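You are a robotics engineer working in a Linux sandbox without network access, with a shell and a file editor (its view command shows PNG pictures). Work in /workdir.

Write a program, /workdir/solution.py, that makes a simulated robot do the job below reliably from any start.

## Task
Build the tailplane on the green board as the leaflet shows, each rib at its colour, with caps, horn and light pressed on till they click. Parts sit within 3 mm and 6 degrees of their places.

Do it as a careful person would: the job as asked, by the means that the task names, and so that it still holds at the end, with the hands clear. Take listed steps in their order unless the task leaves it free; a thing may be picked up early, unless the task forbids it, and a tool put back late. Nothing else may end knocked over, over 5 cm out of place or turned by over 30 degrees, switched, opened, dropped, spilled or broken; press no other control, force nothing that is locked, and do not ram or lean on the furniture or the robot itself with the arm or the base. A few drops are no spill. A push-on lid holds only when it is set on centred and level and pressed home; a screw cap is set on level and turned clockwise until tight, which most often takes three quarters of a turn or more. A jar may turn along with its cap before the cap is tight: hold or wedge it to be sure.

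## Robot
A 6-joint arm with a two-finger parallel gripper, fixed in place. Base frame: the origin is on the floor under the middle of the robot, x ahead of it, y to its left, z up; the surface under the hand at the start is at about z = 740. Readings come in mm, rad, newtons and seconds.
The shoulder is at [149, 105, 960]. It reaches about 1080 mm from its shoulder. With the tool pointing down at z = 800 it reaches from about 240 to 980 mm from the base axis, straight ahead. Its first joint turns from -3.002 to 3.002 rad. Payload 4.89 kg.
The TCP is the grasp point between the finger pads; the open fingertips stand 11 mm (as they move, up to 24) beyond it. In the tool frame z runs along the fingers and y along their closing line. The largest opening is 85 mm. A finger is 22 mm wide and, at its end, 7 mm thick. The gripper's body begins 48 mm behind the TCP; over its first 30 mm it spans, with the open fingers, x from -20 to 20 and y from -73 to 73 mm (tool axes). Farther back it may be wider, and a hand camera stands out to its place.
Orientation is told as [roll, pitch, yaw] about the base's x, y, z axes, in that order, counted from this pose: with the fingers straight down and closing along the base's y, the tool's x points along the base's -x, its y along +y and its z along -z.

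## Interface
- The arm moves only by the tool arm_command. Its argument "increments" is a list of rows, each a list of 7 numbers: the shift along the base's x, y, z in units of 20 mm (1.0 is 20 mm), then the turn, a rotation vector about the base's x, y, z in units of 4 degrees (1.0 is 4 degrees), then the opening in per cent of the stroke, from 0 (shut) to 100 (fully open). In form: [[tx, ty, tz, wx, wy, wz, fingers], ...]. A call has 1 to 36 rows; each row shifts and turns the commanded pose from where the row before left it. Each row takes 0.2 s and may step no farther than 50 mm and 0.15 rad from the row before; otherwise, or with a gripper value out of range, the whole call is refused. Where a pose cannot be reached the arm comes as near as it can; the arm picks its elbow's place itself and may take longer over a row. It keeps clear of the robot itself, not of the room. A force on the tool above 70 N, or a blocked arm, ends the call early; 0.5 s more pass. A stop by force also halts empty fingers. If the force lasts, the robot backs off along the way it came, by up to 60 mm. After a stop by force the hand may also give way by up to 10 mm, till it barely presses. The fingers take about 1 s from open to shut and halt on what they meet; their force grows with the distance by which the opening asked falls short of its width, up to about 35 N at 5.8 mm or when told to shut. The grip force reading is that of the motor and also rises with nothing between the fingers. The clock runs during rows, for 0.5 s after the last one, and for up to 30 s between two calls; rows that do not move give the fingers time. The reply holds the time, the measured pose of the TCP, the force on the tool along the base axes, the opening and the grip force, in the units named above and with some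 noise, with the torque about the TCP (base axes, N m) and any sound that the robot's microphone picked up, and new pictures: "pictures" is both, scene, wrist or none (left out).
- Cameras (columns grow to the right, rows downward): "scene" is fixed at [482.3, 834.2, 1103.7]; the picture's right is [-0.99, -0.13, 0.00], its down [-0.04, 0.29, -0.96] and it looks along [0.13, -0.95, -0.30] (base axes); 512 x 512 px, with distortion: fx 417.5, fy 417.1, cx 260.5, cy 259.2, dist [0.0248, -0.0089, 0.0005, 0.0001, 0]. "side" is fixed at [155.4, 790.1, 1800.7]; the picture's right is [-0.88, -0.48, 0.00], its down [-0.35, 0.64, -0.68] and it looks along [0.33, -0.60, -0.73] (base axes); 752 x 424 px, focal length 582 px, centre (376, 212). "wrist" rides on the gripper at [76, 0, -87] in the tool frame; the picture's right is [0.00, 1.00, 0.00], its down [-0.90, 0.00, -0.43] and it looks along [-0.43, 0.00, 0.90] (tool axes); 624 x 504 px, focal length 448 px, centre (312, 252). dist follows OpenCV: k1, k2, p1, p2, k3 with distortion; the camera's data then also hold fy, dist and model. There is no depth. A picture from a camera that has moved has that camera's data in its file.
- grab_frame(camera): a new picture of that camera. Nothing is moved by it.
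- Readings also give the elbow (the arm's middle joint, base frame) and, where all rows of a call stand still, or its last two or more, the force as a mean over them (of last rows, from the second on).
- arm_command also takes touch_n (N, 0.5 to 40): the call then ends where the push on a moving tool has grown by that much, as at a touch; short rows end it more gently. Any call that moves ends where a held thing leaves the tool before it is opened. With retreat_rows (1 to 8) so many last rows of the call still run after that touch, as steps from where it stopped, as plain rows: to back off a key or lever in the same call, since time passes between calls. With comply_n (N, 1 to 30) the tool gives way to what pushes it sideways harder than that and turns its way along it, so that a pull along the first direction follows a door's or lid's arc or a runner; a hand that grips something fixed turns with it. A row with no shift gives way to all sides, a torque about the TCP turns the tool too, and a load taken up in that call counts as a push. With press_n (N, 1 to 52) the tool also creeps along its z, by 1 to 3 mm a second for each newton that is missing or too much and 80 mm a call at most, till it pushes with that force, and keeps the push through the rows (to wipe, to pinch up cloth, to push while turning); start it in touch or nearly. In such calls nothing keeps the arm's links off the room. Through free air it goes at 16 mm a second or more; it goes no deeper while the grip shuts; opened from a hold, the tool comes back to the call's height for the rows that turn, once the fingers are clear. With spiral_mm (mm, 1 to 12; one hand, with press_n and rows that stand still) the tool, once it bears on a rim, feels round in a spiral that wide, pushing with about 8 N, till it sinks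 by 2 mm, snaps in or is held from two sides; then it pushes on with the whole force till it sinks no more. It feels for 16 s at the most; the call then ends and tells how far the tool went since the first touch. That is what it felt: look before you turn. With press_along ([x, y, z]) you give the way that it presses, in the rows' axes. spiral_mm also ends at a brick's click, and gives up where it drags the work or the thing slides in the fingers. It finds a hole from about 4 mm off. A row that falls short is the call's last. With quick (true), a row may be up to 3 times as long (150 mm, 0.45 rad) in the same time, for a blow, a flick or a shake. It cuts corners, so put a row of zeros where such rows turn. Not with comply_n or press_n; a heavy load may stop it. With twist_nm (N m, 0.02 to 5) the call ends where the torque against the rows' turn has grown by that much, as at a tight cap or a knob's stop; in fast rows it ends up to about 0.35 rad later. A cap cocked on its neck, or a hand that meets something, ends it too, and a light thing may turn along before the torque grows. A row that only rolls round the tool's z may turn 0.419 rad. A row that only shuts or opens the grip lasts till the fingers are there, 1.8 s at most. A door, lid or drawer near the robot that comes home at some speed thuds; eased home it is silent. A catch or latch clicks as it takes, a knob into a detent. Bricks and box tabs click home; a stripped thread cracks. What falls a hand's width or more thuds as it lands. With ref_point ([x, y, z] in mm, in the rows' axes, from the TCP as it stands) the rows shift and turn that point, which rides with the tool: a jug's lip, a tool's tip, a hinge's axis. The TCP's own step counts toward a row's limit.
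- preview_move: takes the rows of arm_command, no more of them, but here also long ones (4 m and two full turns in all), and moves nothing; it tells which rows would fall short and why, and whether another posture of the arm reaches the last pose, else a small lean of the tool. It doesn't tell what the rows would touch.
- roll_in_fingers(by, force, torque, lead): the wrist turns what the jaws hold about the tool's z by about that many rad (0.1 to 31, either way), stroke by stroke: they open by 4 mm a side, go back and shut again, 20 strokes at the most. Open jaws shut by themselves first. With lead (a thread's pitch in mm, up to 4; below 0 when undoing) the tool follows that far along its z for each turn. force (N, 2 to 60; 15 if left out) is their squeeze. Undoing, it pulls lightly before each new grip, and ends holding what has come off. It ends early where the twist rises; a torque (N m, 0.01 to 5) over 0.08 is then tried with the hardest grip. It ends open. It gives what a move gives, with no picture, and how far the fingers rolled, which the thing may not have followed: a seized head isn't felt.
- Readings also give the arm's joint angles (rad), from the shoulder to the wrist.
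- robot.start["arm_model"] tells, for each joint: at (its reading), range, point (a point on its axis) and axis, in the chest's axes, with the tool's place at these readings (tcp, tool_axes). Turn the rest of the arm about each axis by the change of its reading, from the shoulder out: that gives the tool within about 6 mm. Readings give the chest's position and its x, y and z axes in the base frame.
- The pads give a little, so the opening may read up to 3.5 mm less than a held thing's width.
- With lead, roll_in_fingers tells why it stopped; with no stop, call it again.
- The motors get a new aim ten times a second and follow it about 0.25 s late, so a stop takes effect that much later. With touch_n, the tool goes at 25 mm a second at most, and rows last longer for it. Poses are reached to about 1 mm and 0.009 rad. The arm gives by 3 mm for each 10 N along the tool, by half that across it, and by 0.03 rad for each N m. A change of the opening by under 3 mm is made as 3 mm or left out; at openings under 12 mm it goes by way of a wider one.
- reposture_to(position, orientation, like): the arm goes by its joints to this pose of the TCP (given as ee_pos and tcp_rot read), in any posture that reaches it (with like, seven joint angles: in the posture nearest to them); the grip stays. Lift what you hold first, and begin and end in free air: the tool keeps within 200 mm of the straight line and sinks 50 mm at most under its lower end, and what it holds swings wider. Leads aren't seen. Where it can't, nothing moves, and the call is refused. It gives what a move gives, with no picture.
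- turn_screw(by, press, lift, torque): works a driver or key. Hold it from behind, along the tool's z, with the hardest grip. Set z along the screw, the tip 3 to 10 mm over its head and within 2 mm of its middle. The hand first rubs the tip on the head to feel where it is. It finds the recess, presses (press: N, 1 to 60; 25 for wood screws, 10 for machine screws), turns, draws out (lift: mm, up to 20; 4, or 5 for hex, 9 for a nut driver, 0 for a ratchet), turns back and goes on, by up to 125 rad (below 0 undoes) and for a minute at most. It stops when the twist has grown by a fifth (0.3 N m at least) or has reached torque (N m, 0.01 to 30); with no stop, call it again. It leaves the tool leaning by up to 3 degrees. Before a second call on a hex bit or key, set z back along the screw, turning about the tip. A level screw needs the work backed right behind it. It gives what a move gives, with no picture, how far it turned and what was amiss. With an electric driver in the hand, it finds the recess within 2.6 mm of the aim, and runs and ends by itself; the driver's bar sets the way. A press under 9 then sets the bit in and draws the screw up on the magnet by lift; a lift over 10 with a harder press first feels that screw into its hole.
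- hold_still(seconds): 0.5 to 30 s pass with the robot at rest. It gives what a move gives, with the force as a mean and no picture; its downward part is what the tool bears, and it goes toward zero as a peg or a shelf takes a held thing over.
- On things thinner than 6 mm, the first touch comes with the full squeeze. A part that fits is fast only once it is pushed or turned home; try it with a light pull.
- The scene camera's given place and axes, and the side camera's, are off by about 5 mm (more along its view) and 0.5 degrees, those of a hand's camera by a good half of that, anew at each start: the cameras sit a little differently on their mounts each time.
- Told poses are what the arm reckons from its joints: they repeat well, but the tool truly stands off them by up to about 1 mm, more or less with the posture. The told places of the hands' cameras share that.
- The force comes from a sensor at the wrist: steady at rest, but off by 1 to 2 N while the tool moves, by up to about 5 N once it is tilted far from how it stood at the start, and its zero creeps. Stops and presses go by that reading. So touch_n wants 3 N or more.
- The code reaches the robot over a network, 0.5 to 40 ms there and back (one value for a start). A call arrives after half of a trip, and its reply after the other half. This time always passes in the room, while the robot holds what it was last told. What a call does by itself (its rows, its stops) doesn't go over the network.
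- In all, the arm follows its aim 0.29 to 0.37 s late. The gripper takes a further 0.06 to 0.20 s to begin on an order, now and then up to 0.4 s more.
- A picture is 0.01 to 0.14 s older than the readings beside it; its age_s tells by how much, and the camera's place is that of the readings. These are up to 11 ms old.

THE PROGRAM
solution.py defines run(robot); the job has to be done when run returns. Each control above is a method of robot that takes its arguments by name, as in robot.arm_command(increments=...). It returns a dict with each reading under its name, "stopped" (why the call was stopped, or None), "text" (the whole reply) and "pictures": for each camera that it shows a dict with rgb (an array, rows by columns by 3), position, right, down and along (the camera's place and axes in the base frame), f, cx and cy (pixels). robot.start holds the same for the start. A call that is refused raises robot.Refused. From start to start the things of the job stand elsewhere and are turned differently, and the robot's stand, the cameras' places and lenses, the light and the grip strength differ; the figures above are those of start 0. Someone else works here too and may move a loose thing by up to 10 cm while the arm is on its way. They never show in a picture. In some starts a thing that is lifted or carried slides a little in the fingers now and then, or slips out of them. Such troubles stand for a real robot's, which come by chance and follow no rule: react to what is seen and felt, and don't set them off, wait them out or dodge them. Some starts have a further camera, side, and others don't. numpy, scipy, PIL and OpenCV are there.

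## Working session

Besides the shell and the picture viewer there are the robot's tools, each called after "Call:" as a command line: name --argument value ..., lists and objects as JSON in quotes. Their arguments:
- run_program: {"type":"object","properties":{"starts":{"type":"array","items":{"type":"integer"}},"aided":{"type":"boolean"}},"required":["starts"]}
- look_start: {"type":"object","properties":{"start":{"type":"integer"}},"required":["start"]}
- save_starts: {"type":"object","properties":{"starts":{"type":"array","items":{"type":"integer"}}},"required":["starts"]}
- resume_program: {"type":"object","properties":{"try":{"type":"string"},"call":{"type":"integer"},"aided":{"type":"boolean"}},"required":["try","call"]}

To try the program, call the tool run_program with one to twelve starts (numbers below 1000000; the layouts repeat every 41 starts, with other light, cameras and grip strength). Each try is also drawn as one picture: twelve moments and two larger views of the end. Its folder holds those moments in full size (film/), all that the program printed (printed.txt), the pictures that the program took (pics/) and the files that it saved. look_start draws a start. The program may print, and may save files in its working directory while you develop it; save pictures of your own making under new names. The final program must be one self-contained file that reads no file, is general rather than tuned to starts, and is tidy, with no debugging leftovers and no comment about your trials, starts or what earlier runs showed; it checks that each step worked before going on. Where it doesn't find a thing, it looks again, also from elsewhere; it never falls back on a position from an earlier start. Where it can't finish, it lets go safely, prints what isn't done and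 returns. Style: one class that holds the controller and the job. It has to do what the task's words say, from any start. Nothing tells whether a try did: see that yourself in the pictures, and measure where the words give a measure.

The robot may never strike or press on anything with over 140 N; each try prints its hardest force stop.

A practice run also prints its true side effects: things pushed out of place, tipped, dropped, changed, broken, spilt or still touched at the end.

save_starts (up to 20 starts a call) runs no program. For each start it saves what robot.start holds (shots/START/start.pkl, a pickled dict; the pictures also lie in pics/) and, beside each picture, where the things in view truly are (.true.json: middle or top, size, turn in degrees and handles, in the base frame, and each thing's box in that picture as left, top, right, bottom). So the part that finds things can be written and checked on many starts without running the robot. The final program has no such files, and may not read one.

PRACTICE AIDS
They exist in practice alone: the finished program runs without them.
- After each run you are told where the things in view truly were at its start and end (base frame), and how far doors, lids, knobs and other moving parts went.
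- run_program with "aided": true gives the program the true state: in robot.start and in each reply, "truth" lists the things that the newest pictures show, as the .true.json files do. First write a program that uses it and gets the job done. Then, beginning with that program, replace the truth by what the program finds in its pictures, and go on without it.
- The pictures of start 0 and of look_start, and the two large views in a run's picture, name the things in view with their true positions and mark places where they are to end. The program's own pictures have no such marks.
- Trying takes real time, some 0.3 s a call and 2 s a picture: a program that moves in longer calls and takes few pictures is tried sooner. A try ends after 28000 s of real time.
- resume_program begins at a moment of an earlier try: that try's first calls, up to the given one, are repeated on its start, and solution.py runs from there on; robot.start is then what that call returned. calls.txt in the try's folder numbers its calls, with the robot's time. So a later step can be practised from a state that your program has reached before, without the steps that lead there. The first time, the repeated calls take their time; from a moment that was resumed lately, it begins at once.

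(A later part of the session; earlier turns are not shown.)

```bash
cd /workdir; ls; wc -l src/*.py; cat src/a_head.py src/b_shapes.py
```

```text
__pycache__
dev
mk.sh
pics
runs
shots
solution.py
src
start0
   101 src/a_head.py
   249 src/b_shapes.py
   307 src/c_vision.py
   133 src/d_arm.py
   218 src/e_parts.py
   325 src/f_find.py
   323 src/g_plan.py
   715 src/h_builder.py
  2371 total
"""Builds the tailplane on the green board, in the order of the leaflet.

Every part is a small solid model.  The models are matched to the pictures of the wrist camera
to find the parts, to measure how they sit in the fingers and to check that they are in place.
Lengths are in mm and poses are 4 x 4 matrices in the robot's base frame.  The jig frame has its
origin on the board between the dots: x runs from root to tip, y towards the nose, z up.
"""
import contextlib
import functools
import itertools
import re
from dataclasses import dataclass

import cv2
import numpy as np
from scipy.ndimage import gaussian_filter, maximum_filter1d
from scipy.optimize import least_squares
from scipy.sparse.csgraph import dijkstra
from scipy.spatial import ConvexHull, KDTree
from scipy.spatial.transform import Rotation

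X, Y, Z = np.eye(3)


# ---------------------------------------------------------------- poses

def turn(axis, degrees):
    return Rotation.from_rotvec(np.radians(degrees) * np.asarray(axis, float)).as_matrix()


def pose(xyz=(0, 0, 0), yaw=0.0, rot=None):
    out = np.eye(4)
    out[:3, :3] = turn(Z, yaw) if rot is None else rot
    out[:3, 3] = xyz
    return out


def inv(t):
    return pose(-t[:3, :3].T @ t[:3, 3], rot=t[:3, :3].T)


def apply(t, points):
    return np.asarray(points, float) @ t[:3, :3].T + t[:3, 3]


def shifted(t, by):
    """One pose or a stack of them, moved by one shift or a stack of them."""
    return t + (by @ np.eye(3, 4))[..., None] * (0, 0, 0, 1)


def twist(x):
    """The pose for a shift x[:3] and a rotation vector x[3:] in degrees."""
    return pose(x[:3], rot=turn(x[3:6], 1.0))


def untwist(t):
    return np.r_[t[:3, 3], np.degrees(Rotation.from_matrix(t[:3, :3]).as_rotvec())]


def difference(start, goal):
    """The shift and the turn, both along the outer axes, that lead from one pose to another."""
    return untwist(pose(goal[:3, 3] - start[:3, 3], rot=goal[:3, :3] @ start[:3, :3].T))


def moved(start, change):
    return pose(start[:3, 3] + change[:3], rot=turn(change[3:], 1.0) @ start[:3, :3])


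def nearest_on(path, t):
    """The pose on a path that is most like t."""
    scale = np.array([1, 1, 1, 3, 3, 3]) ** 2
    poses = []
    for start, goal in zip(path, path[1:]):
        change = difference(start, goal)
        share = (difference(start, t) * scale) @ change / (change * scale @ change + 1e-9)
        poses.append(moved(start, change * np.clip(share, 0, 1)))
    return min(poses, key=lambda p: difference(p, t) ** 2 @ scale)


def unit(v):
    return v / (np.linalg.norm(v, axis=-1, keepdims=True) + 1e-12)


def heading(v):
    return np.degrees(np.arctan2(v[1], v[0]))


def wrap(degrees):
    return (degrees + 180.0) % 360.0 - 180.0


def in_batches(function, size, *arrays):
    """Applies a function to the rows of some arrays, a few at a time so that it needs little memory."""
    return np.concatenate([function(*(a[i:i + size] for a in arrays)) for i in range(0, len(arrays[0]) or 1, size)])


def lean(t):
    """The angle between a tool's z and straight down."""
    return np.degrees(np.arccos(np.clip(-t[2, 2], -1, 1)))


# ---------------------------------------------------------------- solid models

# Typical sRGB colour of each material, where the bench top is a neutral grey.
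PAINT = {
    "bench": (150, 150, 150), "board": (92, 120, 101), "wood": (200, 165, 115),
    "brown": (145, 85, 62), "orange": (190, 125, 78), "red": (200, 60, 58),
    "yellow": (215, 178, 50), "green": (55, 145, 70), "blue": (50, 90, 180),
    "black": (42, 42, 44), "white": (235, 235, 232), "steel": (130, 130, 130),
    "hole": (60, 55, 45), "ink": (90, 90, 92),
}
MATERIALS = list(PAINT)


class Shape:
    """Flat faces, with points along their edges for matching and on them for clearances."""

    def __init__(self, spacing=2.5):
        self.spacing = spacing
        self.faces = []
        self._edges = []

    def loft(self, rings, material, smooth=False):
        """A solid through rings of equally many corners."""
        rings = np.asarray(rings, float)
        count, n = rings.shape[:2]
        corners = rings.reshape(-1, 3)
        loops = [list(range(n))[::-1], list(range((count - 1) * n, count * n))]
        loops += [[k * n + i, k * n + (i + 1) % n, (k + 1) * n + (i + 1) % n, (k + 1) * n + i]
                  for k in range(count - 1) for i in range(n)]
        areas = [np.cross(corners[f], np.roll(corners[f], -1, 0)).sum(0) for f in loops]
        outward = np.sign(sum(a @ corners[f[0]] for a, f in zip(areas, loops)))
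        sides = {}
        for loop, area in zip(loops, areas):
            normal = unit(area * outward)
            self.faces.append((corners[loop], normal, MATERIALS.index(material)))
            for pair in zip(loop, loop[1:] + loop[:1]):
                sides.setdefault(tuple(sorted(pair)), []).append(normal)
        for (a, b), (n1, n2) in sides.items():
            self._edges.append((corners[a], corners[b], n1, n2, not smooth and n1 @ n2 < 0.9))
        return self

    def prism(self, outline, axis, low, high, material):
        """An outline in the two other axes, drawn out along an axis."""
        outline = np.asarray(outline, float)
        return self.loft([np.insert(outline, axis, at, axis=1) for at in (low, high)], material)

    def box(self, xs, ys, zs, material):
        outline = [(xs[0], ys[0]), (xs[1], ys[0]), (xs[1], ys[1]), (xs[0], ys[1])]
        return self.prism(outline, 2, *zs, material)

    def lathe(self, profile, material, centre=(0, 0), axis=2):
        """A round solid; the profile lists (radius, height)."""
        rings = [np.insert(circle(centre, radius), axis, at, axis=1) for radius, at in profile]
        return self.loft(rings, material, smooth=True)

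    def mark(self, outline, axis, at, side, material):
        """A patch of colour on a face that looks along an axis."""
        corners = np.insert(np.asarray(outline, float), axis, at + 0.05 * side, axis=1)
        normal = np.eye(3)[axis] * side
        self.faces.append((corners, normal, MATERIALS.index(material)))
        self._edges += [(a, b, normal, normal, True)
                        for a, b in zip(corners, np.roll(corners, -1, 0))]
        return self

    def done(self):
        rows = []
        for a, b, n1, n2, sharp in self._edges:
            length = np.linalg.norm(b - a)
            count = max(1, int(length / (0.8 * self.spacing)))
            rows += [np.r_[a + (b - a) * (i + 0.5) / count, unit(b - a), n1, n2, length / count, sharp]
                     for i in range(count)]
        rows = np.array(rows)
        self.points, self.tangents, self.side1, self.side2 = np.split(rows[:, :12], 4, axis=1)
        self.lengths, self.sharp = rows[:, 12], rows[:, 13] > 0
        self.corners = np.vstack([f[0] for f in self.faces])
        self.starts = np.cumsum([0] + [len(f[0]) for f in self.faces])
        self.normals = np.array([f[1] for f in self.faces])
        self.low, self.high = self.corners.min(0), self.corners.max(0)
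        self.middle, self.length = (self.low + self.high) / 2, np.linalg.norm(self.high - self.low)
        skin = np.vstack([self.corners, self.points] + [self._cover(*f[:2]) for f in self.faces])
        cells = np.round(skin / (0.7 * self.spacing)).astype(int)
        self.skin = skin[np.unique(cells, axis=0, return_index=True)[1]]
        return self

    def distance(self, one, other):
        """How far the corners lie apart in two poses, at most."""
        return np.linalg.norm(apply(one, self.corners) - apply(other, self.corners), axis=1).max()

    def _cover(self, corners, normal):
        along = unit(corners[1] - corners[0])
        axes = np.array([along, np.cross(normal, along)])
        flat = (corners - corners[0]) @ axes.T / self.spacing
        low = flat.min(0)
        grid = np.zeros(np.ceil(flat.max(0) - low).astype(int)[::-1] + 1, np.uint8)
        cv2.fillPoly(grid, [np.round((flat - low) * 16).astype(np.int32)], 1, shift=4)
        inner = cv2.erode(grid, np.ones((3, 3)), borderValue=0)
        return corners[0] + (np.argwhere(inner)[:, ::-1] + low) * self.spacing @ axes


def circle(centre, radius, sides=24):
    angles = (np.arange(sides) + 0.5) * 2 * np.pi / sides
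    return np.asarray(centre) + radius * np.c_[np.cos(angles), np.sin(angles)]


def oblong(xs, ys):
    return [(xs[0], ys[0]), (xs[1], ys[0]), (xs[1], ys[1]), (xs[0], ys[1])]


def notch(centre, width, mouth, floor):
    """The corners of a chamfered notch, from left to right."""
    half, chamfer = width / 2, mouth + 3 * np.sign(floor - mouth)
    left = [(centre - half - 2, mouth), (centre - half, chamfer), (centre - half, floor)]
    return left + [(2 * centre - x, z) for x, z in left[::-1]]


BENCH_X, BENCH_Y, BENCH_Z = (-470.0, 700.0), (-262.0, 440.0), -12.0
BOARD_HALF, SPAR_Y = (205.0, 115.0), 35.0
RIB_X = [-127.5 + 51 * i for i in range(6)]
RIB_COLOURS = ["red", "yellow", "green", "blue", "black", "white"]
RIB_NOSE = [97.3 - 5.2 * i for i in range(6)]
BLOCK_X, HINGE_X, HINGE_Y = 151.0, 102.0, -85.0
LAMP_PIN = (7.8, -27.0)
SOCKET = (-51.0, -2.0)
UNDERSIDE = [(-56, 0)] + notch(-SPAR_Y, 9.8, 0, 11) + notch(SPAR_Y, 9.8, 0, 11)


def spar_shape(material, hinged):
    cuts = [(x, 6.8, 17) for x in RIB_X] + [(s * BLOCK_X, 20.8, 17) for s in (-1, 1)]
    cuts += [(s * HINGE_X, 18.8, 18) for s in (-1, 1) if hinged]
    top = [p for x, width, floor in sorted(cuts) for p in notch(x, width, 28, floor)]
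    outline = [(-170, 0), (-170, 28)] + top + [(170, 28), (170, 0)]
    return Shape().prism(outline, 1, -4.5, 4.5, material).done()


def rib_shape(nose, colour):
    colour = colour.replace("black", "ink")
    top = [(-56, 28)] + notch(-SPAR_Y, 10.8, 34, 24) + notch(SPAR_Y, 10.8, 34, 24)
    top += [(nose + dx, z) for dx, z in ((-9, 24), (-6.5, 20), (-6.5, 8), (6.5, 8), (6.5, 14),
                                         (8.5, 17), (11.5, 17), (11.5, 6), (5.5, 0))]
    shape = Shape().prism(UNDERSIDE + top[::-1], 1, -3, 3, "wood")
    shape.mark(oblong((-11, 11), (-3, 3)), 2, 34, 1, colour)
    for side in (-1, 1):
        shape.mark(oblong((-11, 11), (6, 34)), 1, 3 * side, side, colour)
    return shape.done()


def block_shape(nose):
    top = [(nose - 6, 0), (nose, 8), (nose, 17), (nose - 9, 26), (50, 34), (-42, 34), (-56, 28)]
    return Shape().prism(UNDERSIDE + top, 1, -10, 10, "wood")


def tip_shape():
    fairing = [(-56, -21), (-50, -30), (-32, -38), (-8, -41), (22, -40), (52, -35), (68, -28),
               (75.5, -21)]
    shape = block_shape(80.6).prism(fairing, 2, 0, 30, "red")
    shape.box((-54.5, 65.5), (-21, -10), (24, 30), "red")
    return shape.lathe([(3.5, 30), (3.5, 38), (2.2, 40)], "steel", LAMP_PIN).done()


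def bracket_shape():
    outline = [(-65, 0)] + notch(0, 9.8, 0, 8)
    outline += [(11, 0), (11, 18), (-18, 18), (-21, 15), (-21, 6), (-65, 6)]
    shape = Shape().prism(outline, 1, -9, 9, "white")
    return shape.lathe([(3.5, 6), (3.5, 25), (2, 28)], "white", (HINGE_Y + SPAR_Y, 0)).done()


def elevator_shape():
    outline = [(-150, 23), (150, 23), (150, 8.5), (147, -5.5), (135, -16.5), (110, -22), (-150, -30)]
    shape = Shape().prism(outline, 2, 0, 12, "yellow")
    holes = [circle((s * HINGE_X, 0), 4.3) for s in (-1, 1)]
    holes.append(np.array(oblong((-5.4, 5.4), (-7.9, 7.9))) + SOCKET)
    for hole in holes:
        shape.mark(hole, 2, 12, 1, "hole").mark(hole, 2, 0, -1, "hole")
    return shape.done()


def dome_shape(radius, height, fillet, material):
    arc = np.radians([0, 22, 45, 67, 90])
    profile = [(radius - fillet + 1.2 + (fillet - 1.2) * np.cos(a), height - fillet + fillet * np.sin(a)) for a in arc]
    return Shape(1.5).lathe([(radius, 0)] + profile, material).mark(circle((0, 0), 3.8), 2, 0, -1, "hole").done()


def horn_shape():
    shape = Shape(1.5).box((-7.3, 7.3), (-4.8, 4.8), (-9.4, 0), "red")
    shape.box((-11.9, 11.9), (-8.8, 8.8), (0, 3.7), "red")
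    return shape.prism([(-11.3, 3.7), (11.3, 3.7), (5, 30.5), (-5, 30.5)], 1, -3, 3, "red").done()


def board_shape():
    shape = Shape().box((-205, 205), (-115, 119), (BENCH_Z, 0), "wood")
    shape.mark(oblong((-205, 205), (-115, 119)), 2, 0, 1, "board")
    for x, colour in zip(RIB_X, RIB_COLOURS):
        shape.mark(circle((x, 0), 7.4), 2, 0.05, 1, colour)
    for sx in (-1, 1):
        shape.box((sx * HINGE_X - 15, sx * HINGE_X + 15), (-102, -66), (0, 10), "wood")
        for y in (-SPAR_Y, SPAR_Y):
            stop = [(sx * x, z) for x, z in ((170.4, 0), (182, 0), (182, 6), (172.4, 6), (170.4, 3))]
            shape.prism(stop, 1, y - 12, y + 12, "wood")
            for sy in (-1, 1):
                cleat = [(y + sy * d, z) for d, z in ((4.9, 0), (12, 0), (12, 14), (6.9, 14), (4.9, 11))]
                shape.prism(cleat, 0, sx * 51 - 11, sx * 51 + 11, "wood")
    return shape.done()


RACK_X, RACK_Y, RACK_Z = [-243.0 - 37 * i for i in range(6)], -155.0, BENCH_Z + 4
STAND_Y = (-210.0, -166.0)
CRADLE = (331.0, -15.0)
HOLDER = (352.0, -210.0, 3.0)


def holders_shape():
    """The rib rack, the spar stands, the rod's cradles and the horn's holder."""
    shape = Shape()

    def comb(ends, slots, width, height):
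        cuts = [p for centre in sorted(slots) for p in notch(centre, width, height, 4)]
        outline = [(ends[0], 0), (ends[0], height)] + cuts + [(ends[1], height), (ends[1], 0)]
        return np.array(outline) + (0, BENCH_Z)

    for y in (-19, 19, 53):
        shape.prism(comb((-444, -227), RACK_X, 7, 16), 1, RACK_Y + y - 5, RACK_Y + y + 5, "wood")
    for x in (-90, 90):
        shape.prism(comb((-226, -150), STAND_Y, 10, 16), 0, x - 10, x + 10, "wood")
    for y in (-91, 91):
        shape.prism(comb((CRADLE[0] - 13, CRADLE[0] + 13), CRADLE[:1], 13, 10), 1,
                    CRADLE[1] + y - 8, CRADLE[1] + y + 8, "wood")
    x, y, z = HOLDER
    shape.box((x - 22, x + 22), (y - 15, y + 15), (BENCH_Z, z), "wood")
    return shape.mark(oblong((x - 5.7, x + 5.7), (y - 8.2, y + 8.2)), 2, z, 1, "hole").done()


def leaflet_shape():
    """A card that leans back on a folded foot; the origin is the middle of its lower edge."""
    shape = Shape(6).prism([(0, 0), (137, 263), (138, 262.5), (1, 0)], 0, -210, 210, "white")
    return shape.prism([(20, 0), (110, 190), (190, 0)], 0, -80, 80, "white").done()


def room_shape():
    """Room to keep out of: the tool chest and what stands on the next bench."""
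    shape = Shape(12).box((510, 950), (-1000, -355), (0, 228), "red")
    shape.box((570, 950), (-1000, -540), (228, 300), "red")
    shape.box((-552, -502), (-215, -15), (BENCH_Z, 60), "wood")
    shape.box((-538, -516), (-105, -30), (60, 165), "wood")
    shape.box((-548, -502), (70, 130), (BENCH_Z, 105), "white")
    shape.box((-545, -507), (8, 48), (BENCH_Z, 45), "red")
    shape.box((-800, -570), (-230, 80), (BENCH_Z, 50), "wood")
    return shape.prism([(195, BENCH_Z), (335, 260), (400, BENCH_Z)], 0, -900, -485, "white").done()
```

```bash
cd /workdir; cat src/c_vision.py
```

```text
# ---------------------------------------------------------------- pictures

def tones(rgb):
    """Log brightness and two colour differences that shading leaves nearly unchanged."""
    r, g, b = np.moveaxis(np.asarray(rgb, np.float32), -1, 0)
    level = (r + g + b) / 3 + 12
    return np.stack([np.log(level), (r - g) / level, ((r + g) / 2 - b) / level], -1)


TONES = tones(list(PAINT.values()))
BENCH, BOARD, BLACK, STEEL, HOLE, INK = (MATERIALS.index(m) for m in
                                         ("bench", "board", "black", "steel", "hole", "ink"))
NOBODY, HAND, SELF = -1, -2, -3
# Hue, its tolerance, and the least and greatest saturation of the coloured materials.
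HUES = {"wood": (61, 5, 0.24, 0.8), "orange": (52, 3, 0.45, 1.0), "brown": (44, 4.5, 0.36, 1.0),
        "yellow": (74, 5, 0.55, 2), "red": (26, 8, 0.5, 2), "green": (160, 15, 0.33, 2),
        "blue": (253, 15, 0.25, 2)}


class Canvas:
    """A depth picture of solid models; each pixel has a material, an owner and a share of light from above."""

    def __init__(self, view, base=None):
        self.view = view
        if base is None:
            self.nearness = np.zeros(view.size, np.float32)
            self.material = np.full(view.size, BENCH, np.int8)
            self.owner = np.full(view.size, NOBODY, np.int8)
            self.light = np.full(view.size, 100, np.int8)
        else:
            self.nearness, self.material, self.owner, self.light = (
                layer.copy() for layer in (base.nearness, base.material, base.owner, base.light))

    def draw(self, shape, place, owner):
        """Draws a shape whose pose in the camera's frame is place."""
        view, (height, width) = self.view, self.view.size
        corners = apply(place, shape.corners)
        normals = shape.normals @ place[:3, :3].T
        offsets = np.einsum("ij,ij->i", normals, corners[shape.starts[:-1]])
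        pixels = view.pixels(corners)
        for i in np.flatnonzero(offsets < -1e-3):
            span = slice(shape.starts[i], shape.starts[i + 1])
            outline = pixels[span]
            if corners[span, 2].min() < 15:
                outline = view.pixels(self._clip(corners[span], 15))
                if len(outline) < 3:
                    continue
            x0, y0 = np.maximum(np.floor(outline.min(0)), 0).astype(int)
            x1, y1 = np.minimum(np.ceil(outline.max(0)) + 1, (width, height)).astype(int)
            if x1 <= x0 or y1 <= y0:
                continue
            inside = np.zeros((y1 - y0, x1 - x0), np.uint8)
            cv2.fillPoly(inside, [np.round((outline - (x0, y0)) * 16).astype(np.int32)], 1, shift=4)
            a, b, c = normals[i] / offsets[i]
            nearness = np.minimum(a * view.xs[x0:x1] + b * view.ys[y0:y1, None] + c,
                                  1 / max(corners[span, 2].min(), 15))
            window = np.s_[y0:y1, x0:x1]
            front = (inside > 0) & (nearness > self.nearness[window])
            self.nearness[window][front] = nearness[front]
            self.material[window][front] = shape.faces[i][2]
            self.owner[window][front] = owner
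            self.light[window][front] = 100 * max(normals[i] @ view.camera[2, :3], 0)
        return self

    @staticmethod
    def _clip(corners, depth):
        kept = []
        for a, b in zip(corners, np.roll(corners, -1, 0)):
            if a[2] >= depth:
                kept.append(a)
            if (a[2] >= depth) != (b[2] >= depth):
                kept.append(a + (b - a) * (depth - a[2]) / (b[2] - a[2]))
        return np.array(kept).reshape(-1, 3)


class View:
    """One picture with its camera's pose; hand marks the pixels that the fingers hide."""

    def __init__(self, picture):
        self.rgb = picture["rgb"]
        self.size = self.rgb.shape[:2]
        self.focal = np.array([picture["f"], picture.get("fy", picture["f"])])
        self.centre = np.array([picture["cx"], picture["cy"]]) - 0.5
        self.xs = ((np.arange(self.size[1]) - self.centre[0]) / self.focal[0]).astype(np.float32)
        self.ys = ((np.arange(self.size[0]) - self.centre[1]) / self.focal[1]).astype(np.float32)
        if picture.get("dist") is not None:
            matrix = np.array([[self.focal[0], 0, self.centre[0]],
                               [0, self.focal[1], self.centre[1]], [0, 0, 1]])
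            self.rgb = cv2.undistort(np.ascontiguousarray(self.rgb), matrix,
                                     np.asarray(picture["dist"], float))
        axes = np.array([picture[k] for k in ("right", "down", "along")], float).T
        self.told = pose(picture["position"], rot=Rotation.from_matrix(axes).as_matrix())
        self.camera = self.told
        self.hand = np.zeros(self.size, bool)
        self.balance(np.ones(3))

    def balance(self, gains):
        self.gains, self._likeness = np.float32(gains), {}
        View.slopes.cache_clear()

    @property
    def tones(self):
        return tones(self.rgb * self.gains)

    def pixels(self, points):
        """The pixels of points that are given in the camera's frame."""
        return points[..., :2] / np.maximum(points[..., 2:], 1.0) * self.focal + self.centre

    def project(self, points):
        return self.pixels(apply(inv(self.camera), points))

    def flatten(self, image, xs, ys, height):
        """An image of this view laid on a level plane, and how well each cell is seen."""
        right, away, up, origin = np.float32(inv(self.camera)[:3].T)
        points = np.float32(xs)[:, None] * right + np.float32(ys)[:, None, None] * away + np.float32(height * up + origin)
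        pixels = self.pixels(points)
        distance = np.linalg.norm(points, axis=-1)
        steepness = (self.camera[2, 3] - height) / distance
        seen = (sample(np.float32(~self.hand), pixels) > 0.99) & (points[..., 2] > 20)
        return sample(image, pixels), np.float32(seen * steepness ** 6 * (400 / distance) ** 2)

    def ground(self, height):
        """Where the ray of each pixel meets a level plane."""
        rays = np.dstack([*np.meshgrid(self.xs, self.ys), np.ones(self.size)]) @ self.camera[:3, :3].T
        steps = (height - self.camera[2, 3]) / np.minimum(rays[..., 2:], -1e-3)
        return self.camera[:3, 3] + rays * steps

    def likeness(self, material):
        """How much each pixel looks like a material, from 0 to 1."""
        if material not in self._likeness:
            level, redness, warmth = np.moveaxis(cv2.blur(self.tones, (2, 2)), -1, 0)
            saturation = np.hypot(redness, warmth)
            if material in HUES:
                hue, tolerance, least, most = HUES[material]
                off = np.abs(wrap(np.degrees(np.arctan2(warmth, redness)) - hue))
                like = (ramp(off, 1.7 * tolerance, tolerance) * ramp(saturation, 0.75 * least, least)
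                        * ramp(saturation, 1.25 * most, most))
            else:
                on_board = np.all(np.abs(self.ground(0)[..., :2]) < BOARD_HALF, axis=-1)
                grey = (saturation < 0.12) & ~self.hand & ~on_board
                usual = np.median(np.r_[level[grey], np.log(130)])
                bare = np.float32(grey & (level > usual - 0.5) & (level < usual + 0.3))
                total, share = (cv2.blur(a, (81, 81)) for a in (bare * level, bare))
                lighter = level - (total + 0.05 * usual) / (share + 0.05)
                like = ramp(saturation, 0.3, 0.18) * {
                    "white": ramp(lighter + 0.35 * on_board, 0.1, 0.3), "ink": ramp(lighter, 0.45, 0.2),
                    "black": ramp(lighter, -0.2, -0.7) * ramp(redness, -0.09, -0.04)}[material]
            self._likeness[material] = np.uint8(np.rint(255 * like * ~self.hand))
        return self._likeness[material] / np.float32(255)

    def slopes(self, scale):
        """The tones' gradients along the columns and rows, as heights of steps, at every so many pixels."""
        blurred = cv2.GaussianBlur(self.tones, (0, 0), 0.7 * scale)
        gain = 1.75 * np.hypot(0.7 * scale, 0.9) / 8
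        return [cv2.Sobel(blurred, cv2.CV_32F, *d, scale=gain)[::scale, ::scale].copy() for d in ((1, 0), (0, 1))]


def sample(image, pixels, border=0):
    maps = pixels.astype(np.float32)
    return cv2.remap(image, maps[..., 0], maps[..., 1], cv2.INTER_LINEAR, borderValue=border)


def ramp(value, zero, one):
    return np.clip((value - zero) / (one - zero), 0, 1)


class Outline:
    """The edge points of a shape that a view should show, and the step expected at each."""

    def __init__(self, view, shape, place, backdrop, most=500):
        self.view = view
        self.canvas = canvas = Canvas(view, backdrop).draw(shape, place, SELF)
        points = apply(place, shape.points)
        rays = unit(points)
        facing = [np.einsum("ij,ij->i", n @ place[:3, :3].T, rays) for n in (shape.side1, shape.side2)]
        rim = (facing[0] < 0) != (facing[1] < 0)
        crease = shape.sharp & (np.maximum(*facing) < 0)
        pixels = view.pixels(points)
        within = np.all((pixels > 5) & (pixels < np.array(view.size[::-1]) - 6), axis=1)
        ids = np.flatnonzero((rim | crease) & within & (points[:, 2] > 20))
        col, row = np.round(pixels[ids]).astype(int).T
        farthest = cv2.erode(canvas.nearness, np.ones((3, 3)))[row, col]
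        ids = ids[(farthest * (points[ids, 2] - 0.6) < 1) & ~view.hand[row, col]]
        along = view.pixels(points[ids] + 0.5 * shape.tangents[ids] @ place[:3, :3].T) - pixels[ids]
        extent = 2 * np.linalg.norm(along, axis=1) * shape.lengths[ids]
        if len(ids) > most:
            keep = np.random.default_rng(0).choice(len(ids), most, replace=False)
            ids, along, extent = ids[keep], along[keep], extent[keep] * len(ids) / most
        self.points = shape.points[ids]
        self.pixels = pixels[ids]
        self.along = unit(along)
        self.across = self.along[:, ::-1] * (1, -1)
        sides = [tuple(np.round(self.pixels + s * self.across).astype(int).T[::-1]) for s in (2.0, -2.0)]
        ahead, behind = (canvas.material[side] for side in sides)
        shading = canvas.light[sides[0]] - canvas.light[sides[1]]
        shaded = (ahead == behind) & (np.abs(shading) > 40)
        step = TONES[ahead] - TONES[behind]
        strength = np.linalg.norm(step[:, 1:], axis=1)
        self.coloured = ramp(strength, 0.1, 0.25) * (ahead != HOLE) * (behind != HOLE)
        self.colour_step = unit(step[:, 1:])
        dark = np.isin(ahead, (BLACK, HOLE)) != np.isin(behind, (BLACK, HOLE))
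        self.bright_step = np.sign(step[:, 0]) * dark + np.sign(shading) * shaded
        self.distinct = (ahead != behind)
        self.weights = np.minimum(extent, 30) * np.select([self.distinct, shaded], [1.0, 0.6], 0.2)

    def response(self, offsets, scale):
        """How much the picture looks like each edge at the given offsets from it."""
        gx, gy = (sample(g, (self.pixels[:, None] + offsets) / scale) for g in self.view.slopes(scale))
        slope = gx * self.across[:, None, :1] + gy * self.across[:, None, 1:]
        colour = np.maximum(np.einsum("ijk,ik->ij", slope[..., 1:], self.colour_step), 0)
        sign = self.bright_step[:, None]
        bright = np.where(sign == 0, np.abs(slope[..., 0]), np.maximum(slope[..., 0] * sign, 0))
        share = self.coloured[:, None]
        return share * colour * 2.0 + (1 - 0.8 * share) * bright

    def measure(self, reach):
        """The offset of the likeliest edge across each point, and how strong that edge is."""
        steps = np.arange(-reach - 0.5, reach + 0.51, 0.5)
        line = steps[None, :, None] * self.across[:, None]
        profile = np.mean([self.response(line + s * self.along[:, None], 1) for s in (-1, 0, 1)], 0)
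        left, mid, right = profile[:, :-2], profile[:, 1:-1], profile[:, 2:]
        peaks = (mid >= left) & (mid > right)
        merit = peaks * mid / (mid + 0.15) * np.exp(-0.5 * (steps[1:-1] / (0.6 * reach)) ** 2)
        best = np.arange(len(profile)), merit.argmax(1)
        bend = np.minimum(left[best] - 2 * mid[best] + right[best], -1e-6)
        fine = np.clip(0.5 * (left[best] - right[best]) / bend, -1, 1)
        return steps[1:-1][best[1]] + 0.5 * fine, ramp(mid[best], 0.02, 0.12) * peaks[best]


@dataclass
class Match:
    """Fitted parameters, their uncertainty, and the share of the edges that the pictures bear out."""
    x: np.ndarray
    spread: np.ndarray
    support: float
    extent: float
    outlines: list


def align(shape, scenes, place, sigma, search=None, start=None, rounds=3):
    """Fits the parameters x of a shape's pose to the edges in some views.

    scenes lists (view, canvas of everything else); place(x, view) is the shape's pose in the
    camera's frame; sigma is how far each parameter may be expected from zero; search maps up to
    three parameters to the range that is combed through first.  The first three parameters are
    shifts; the edges that fix the worse borne out of the first two count for half of the support.
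    """
    sigma = np.asarray(sigma, float)
    x = np.zeros(len(sigma)) if start is None else np.array(start, float)

    def trace(most):
        found = [Outline(view, shape, place(x, view), backdrop, most) for view, backdrop in scenes]
        return [o for o in found if len(o.points) > 3]

    def motion(outline):
        """The pixels of an outline at x and their derivatives."""
        at = [outline.view.pixels(apply(place(x + d, outline.view), outline.points))
              for d in np.vstack([np.zeros(len(x)), 0.01 * np.eye(len(x))])]
        return at[0], np.stack([(p - at[0]) / 0.01 for p in at[1:]], -1)

    keys, ranges = list(search or {}), np.array(list((search or {}).values()), float)
    while keys:
        outlines = trace(400 // len(scenes))
        if not outlines:
            break
        slopes = [motion(o)[1][..., keys] for o in outlines]
        rates = np.percentile(np.linalg.norm(np.vstack(slopes), axis=1), 85, axis=0) + 1e-6
        scale = int(2 ** np.clip(np.ceil(np.log2((rates * ranges).max() / 9)), 0, 3))
        counts = np.clip(np.ceil(rates * ranges / scale), 1, 12).astype(int)
        trials = np.array(list(itertools.product(
            *[np.linspace(-r, r, 2 * n + 1) for r, n in zip(ranges, counts if len(keys) < 4 else [2] * 6)])), np.float32)
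        cells = np.mgrid[-16:17, -16:17].reshape(2, -1).T[:, ::-1]
        score = np.zeros(len(trials))
        for outline, slope in zip(outlines, slopes):
            patch = outline.response(scale * cells[None], scale)
            patch = patch / (patch + 0.2)
            for some in np.array_split(np.arange(len(trials)), len(trials) // 2000 + 1):
                moves = np.int16(np.clip(np.rint(np.float32(slope) @ trials[some].T / scale), -16, 16)) + 16
                score[some] += outline.weights @ np.take_along_axis(patch, moves[:, 1] * 33 + moves[:, 0], 1)
        x[keys] += trials[np.argmax(score * (1 - 0.01 * np.square(trials / ranges).sum(1)))]
        if scale == 1 and (len(keys) < 4 or counts.max() < 3):
            break
        ranges = np.minimum(ranges, 2.0 * ranges / counts) if len(keys) < 4 else 0.55 * ranges

    spread, support, extent, outlines = sigma, 0.0, 0.0, []
    for reach in [3.0] * (rounds - 2) + [2.0, 1.5]:
        outlines = trace(500)
        if not outlines:
            break
        offsets, strength = map(np.concatenate, zip(*[o.measure(reach) for o in outlines]))
        slope = np.vstack([np.einsum("ij,ijk->ik", o.across, motion(o)[1]) for o in outlines])
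        weights = np.concatenate([o.weights for o in outlines])
        step = np.zeros(len(x))
        for _ in range(6):
            miss = offsets - slope @ step
            trust = 0.1 * weights * strength / (1 + (miss / (0.4 * reach)) ** 2) ** 2
            normal = slope.T @ (slope * trust[:, None]) + np.diag(sigma ** -2)
            step = np.linalg.solve(normal, slope.T @ (trust * offsets) - x / sigma ** 2)
        x = x + step
        spread, extent = np.sqrt(np.diag(np.linalg.inv(normal))), weights.sum()
        borne = strength * ramp(np.abs(miss), 1.4, 0.7)
        bearing = weights[:, None] * unit(slope[:, :3])[:, :2] ** 2
        support = (weights @ borne / extent + ((borne @ bearing + 3) / (bearing.sum(0) + 10)).min()) / 2
    return Match(x, spread, support, extent, outlines)
```

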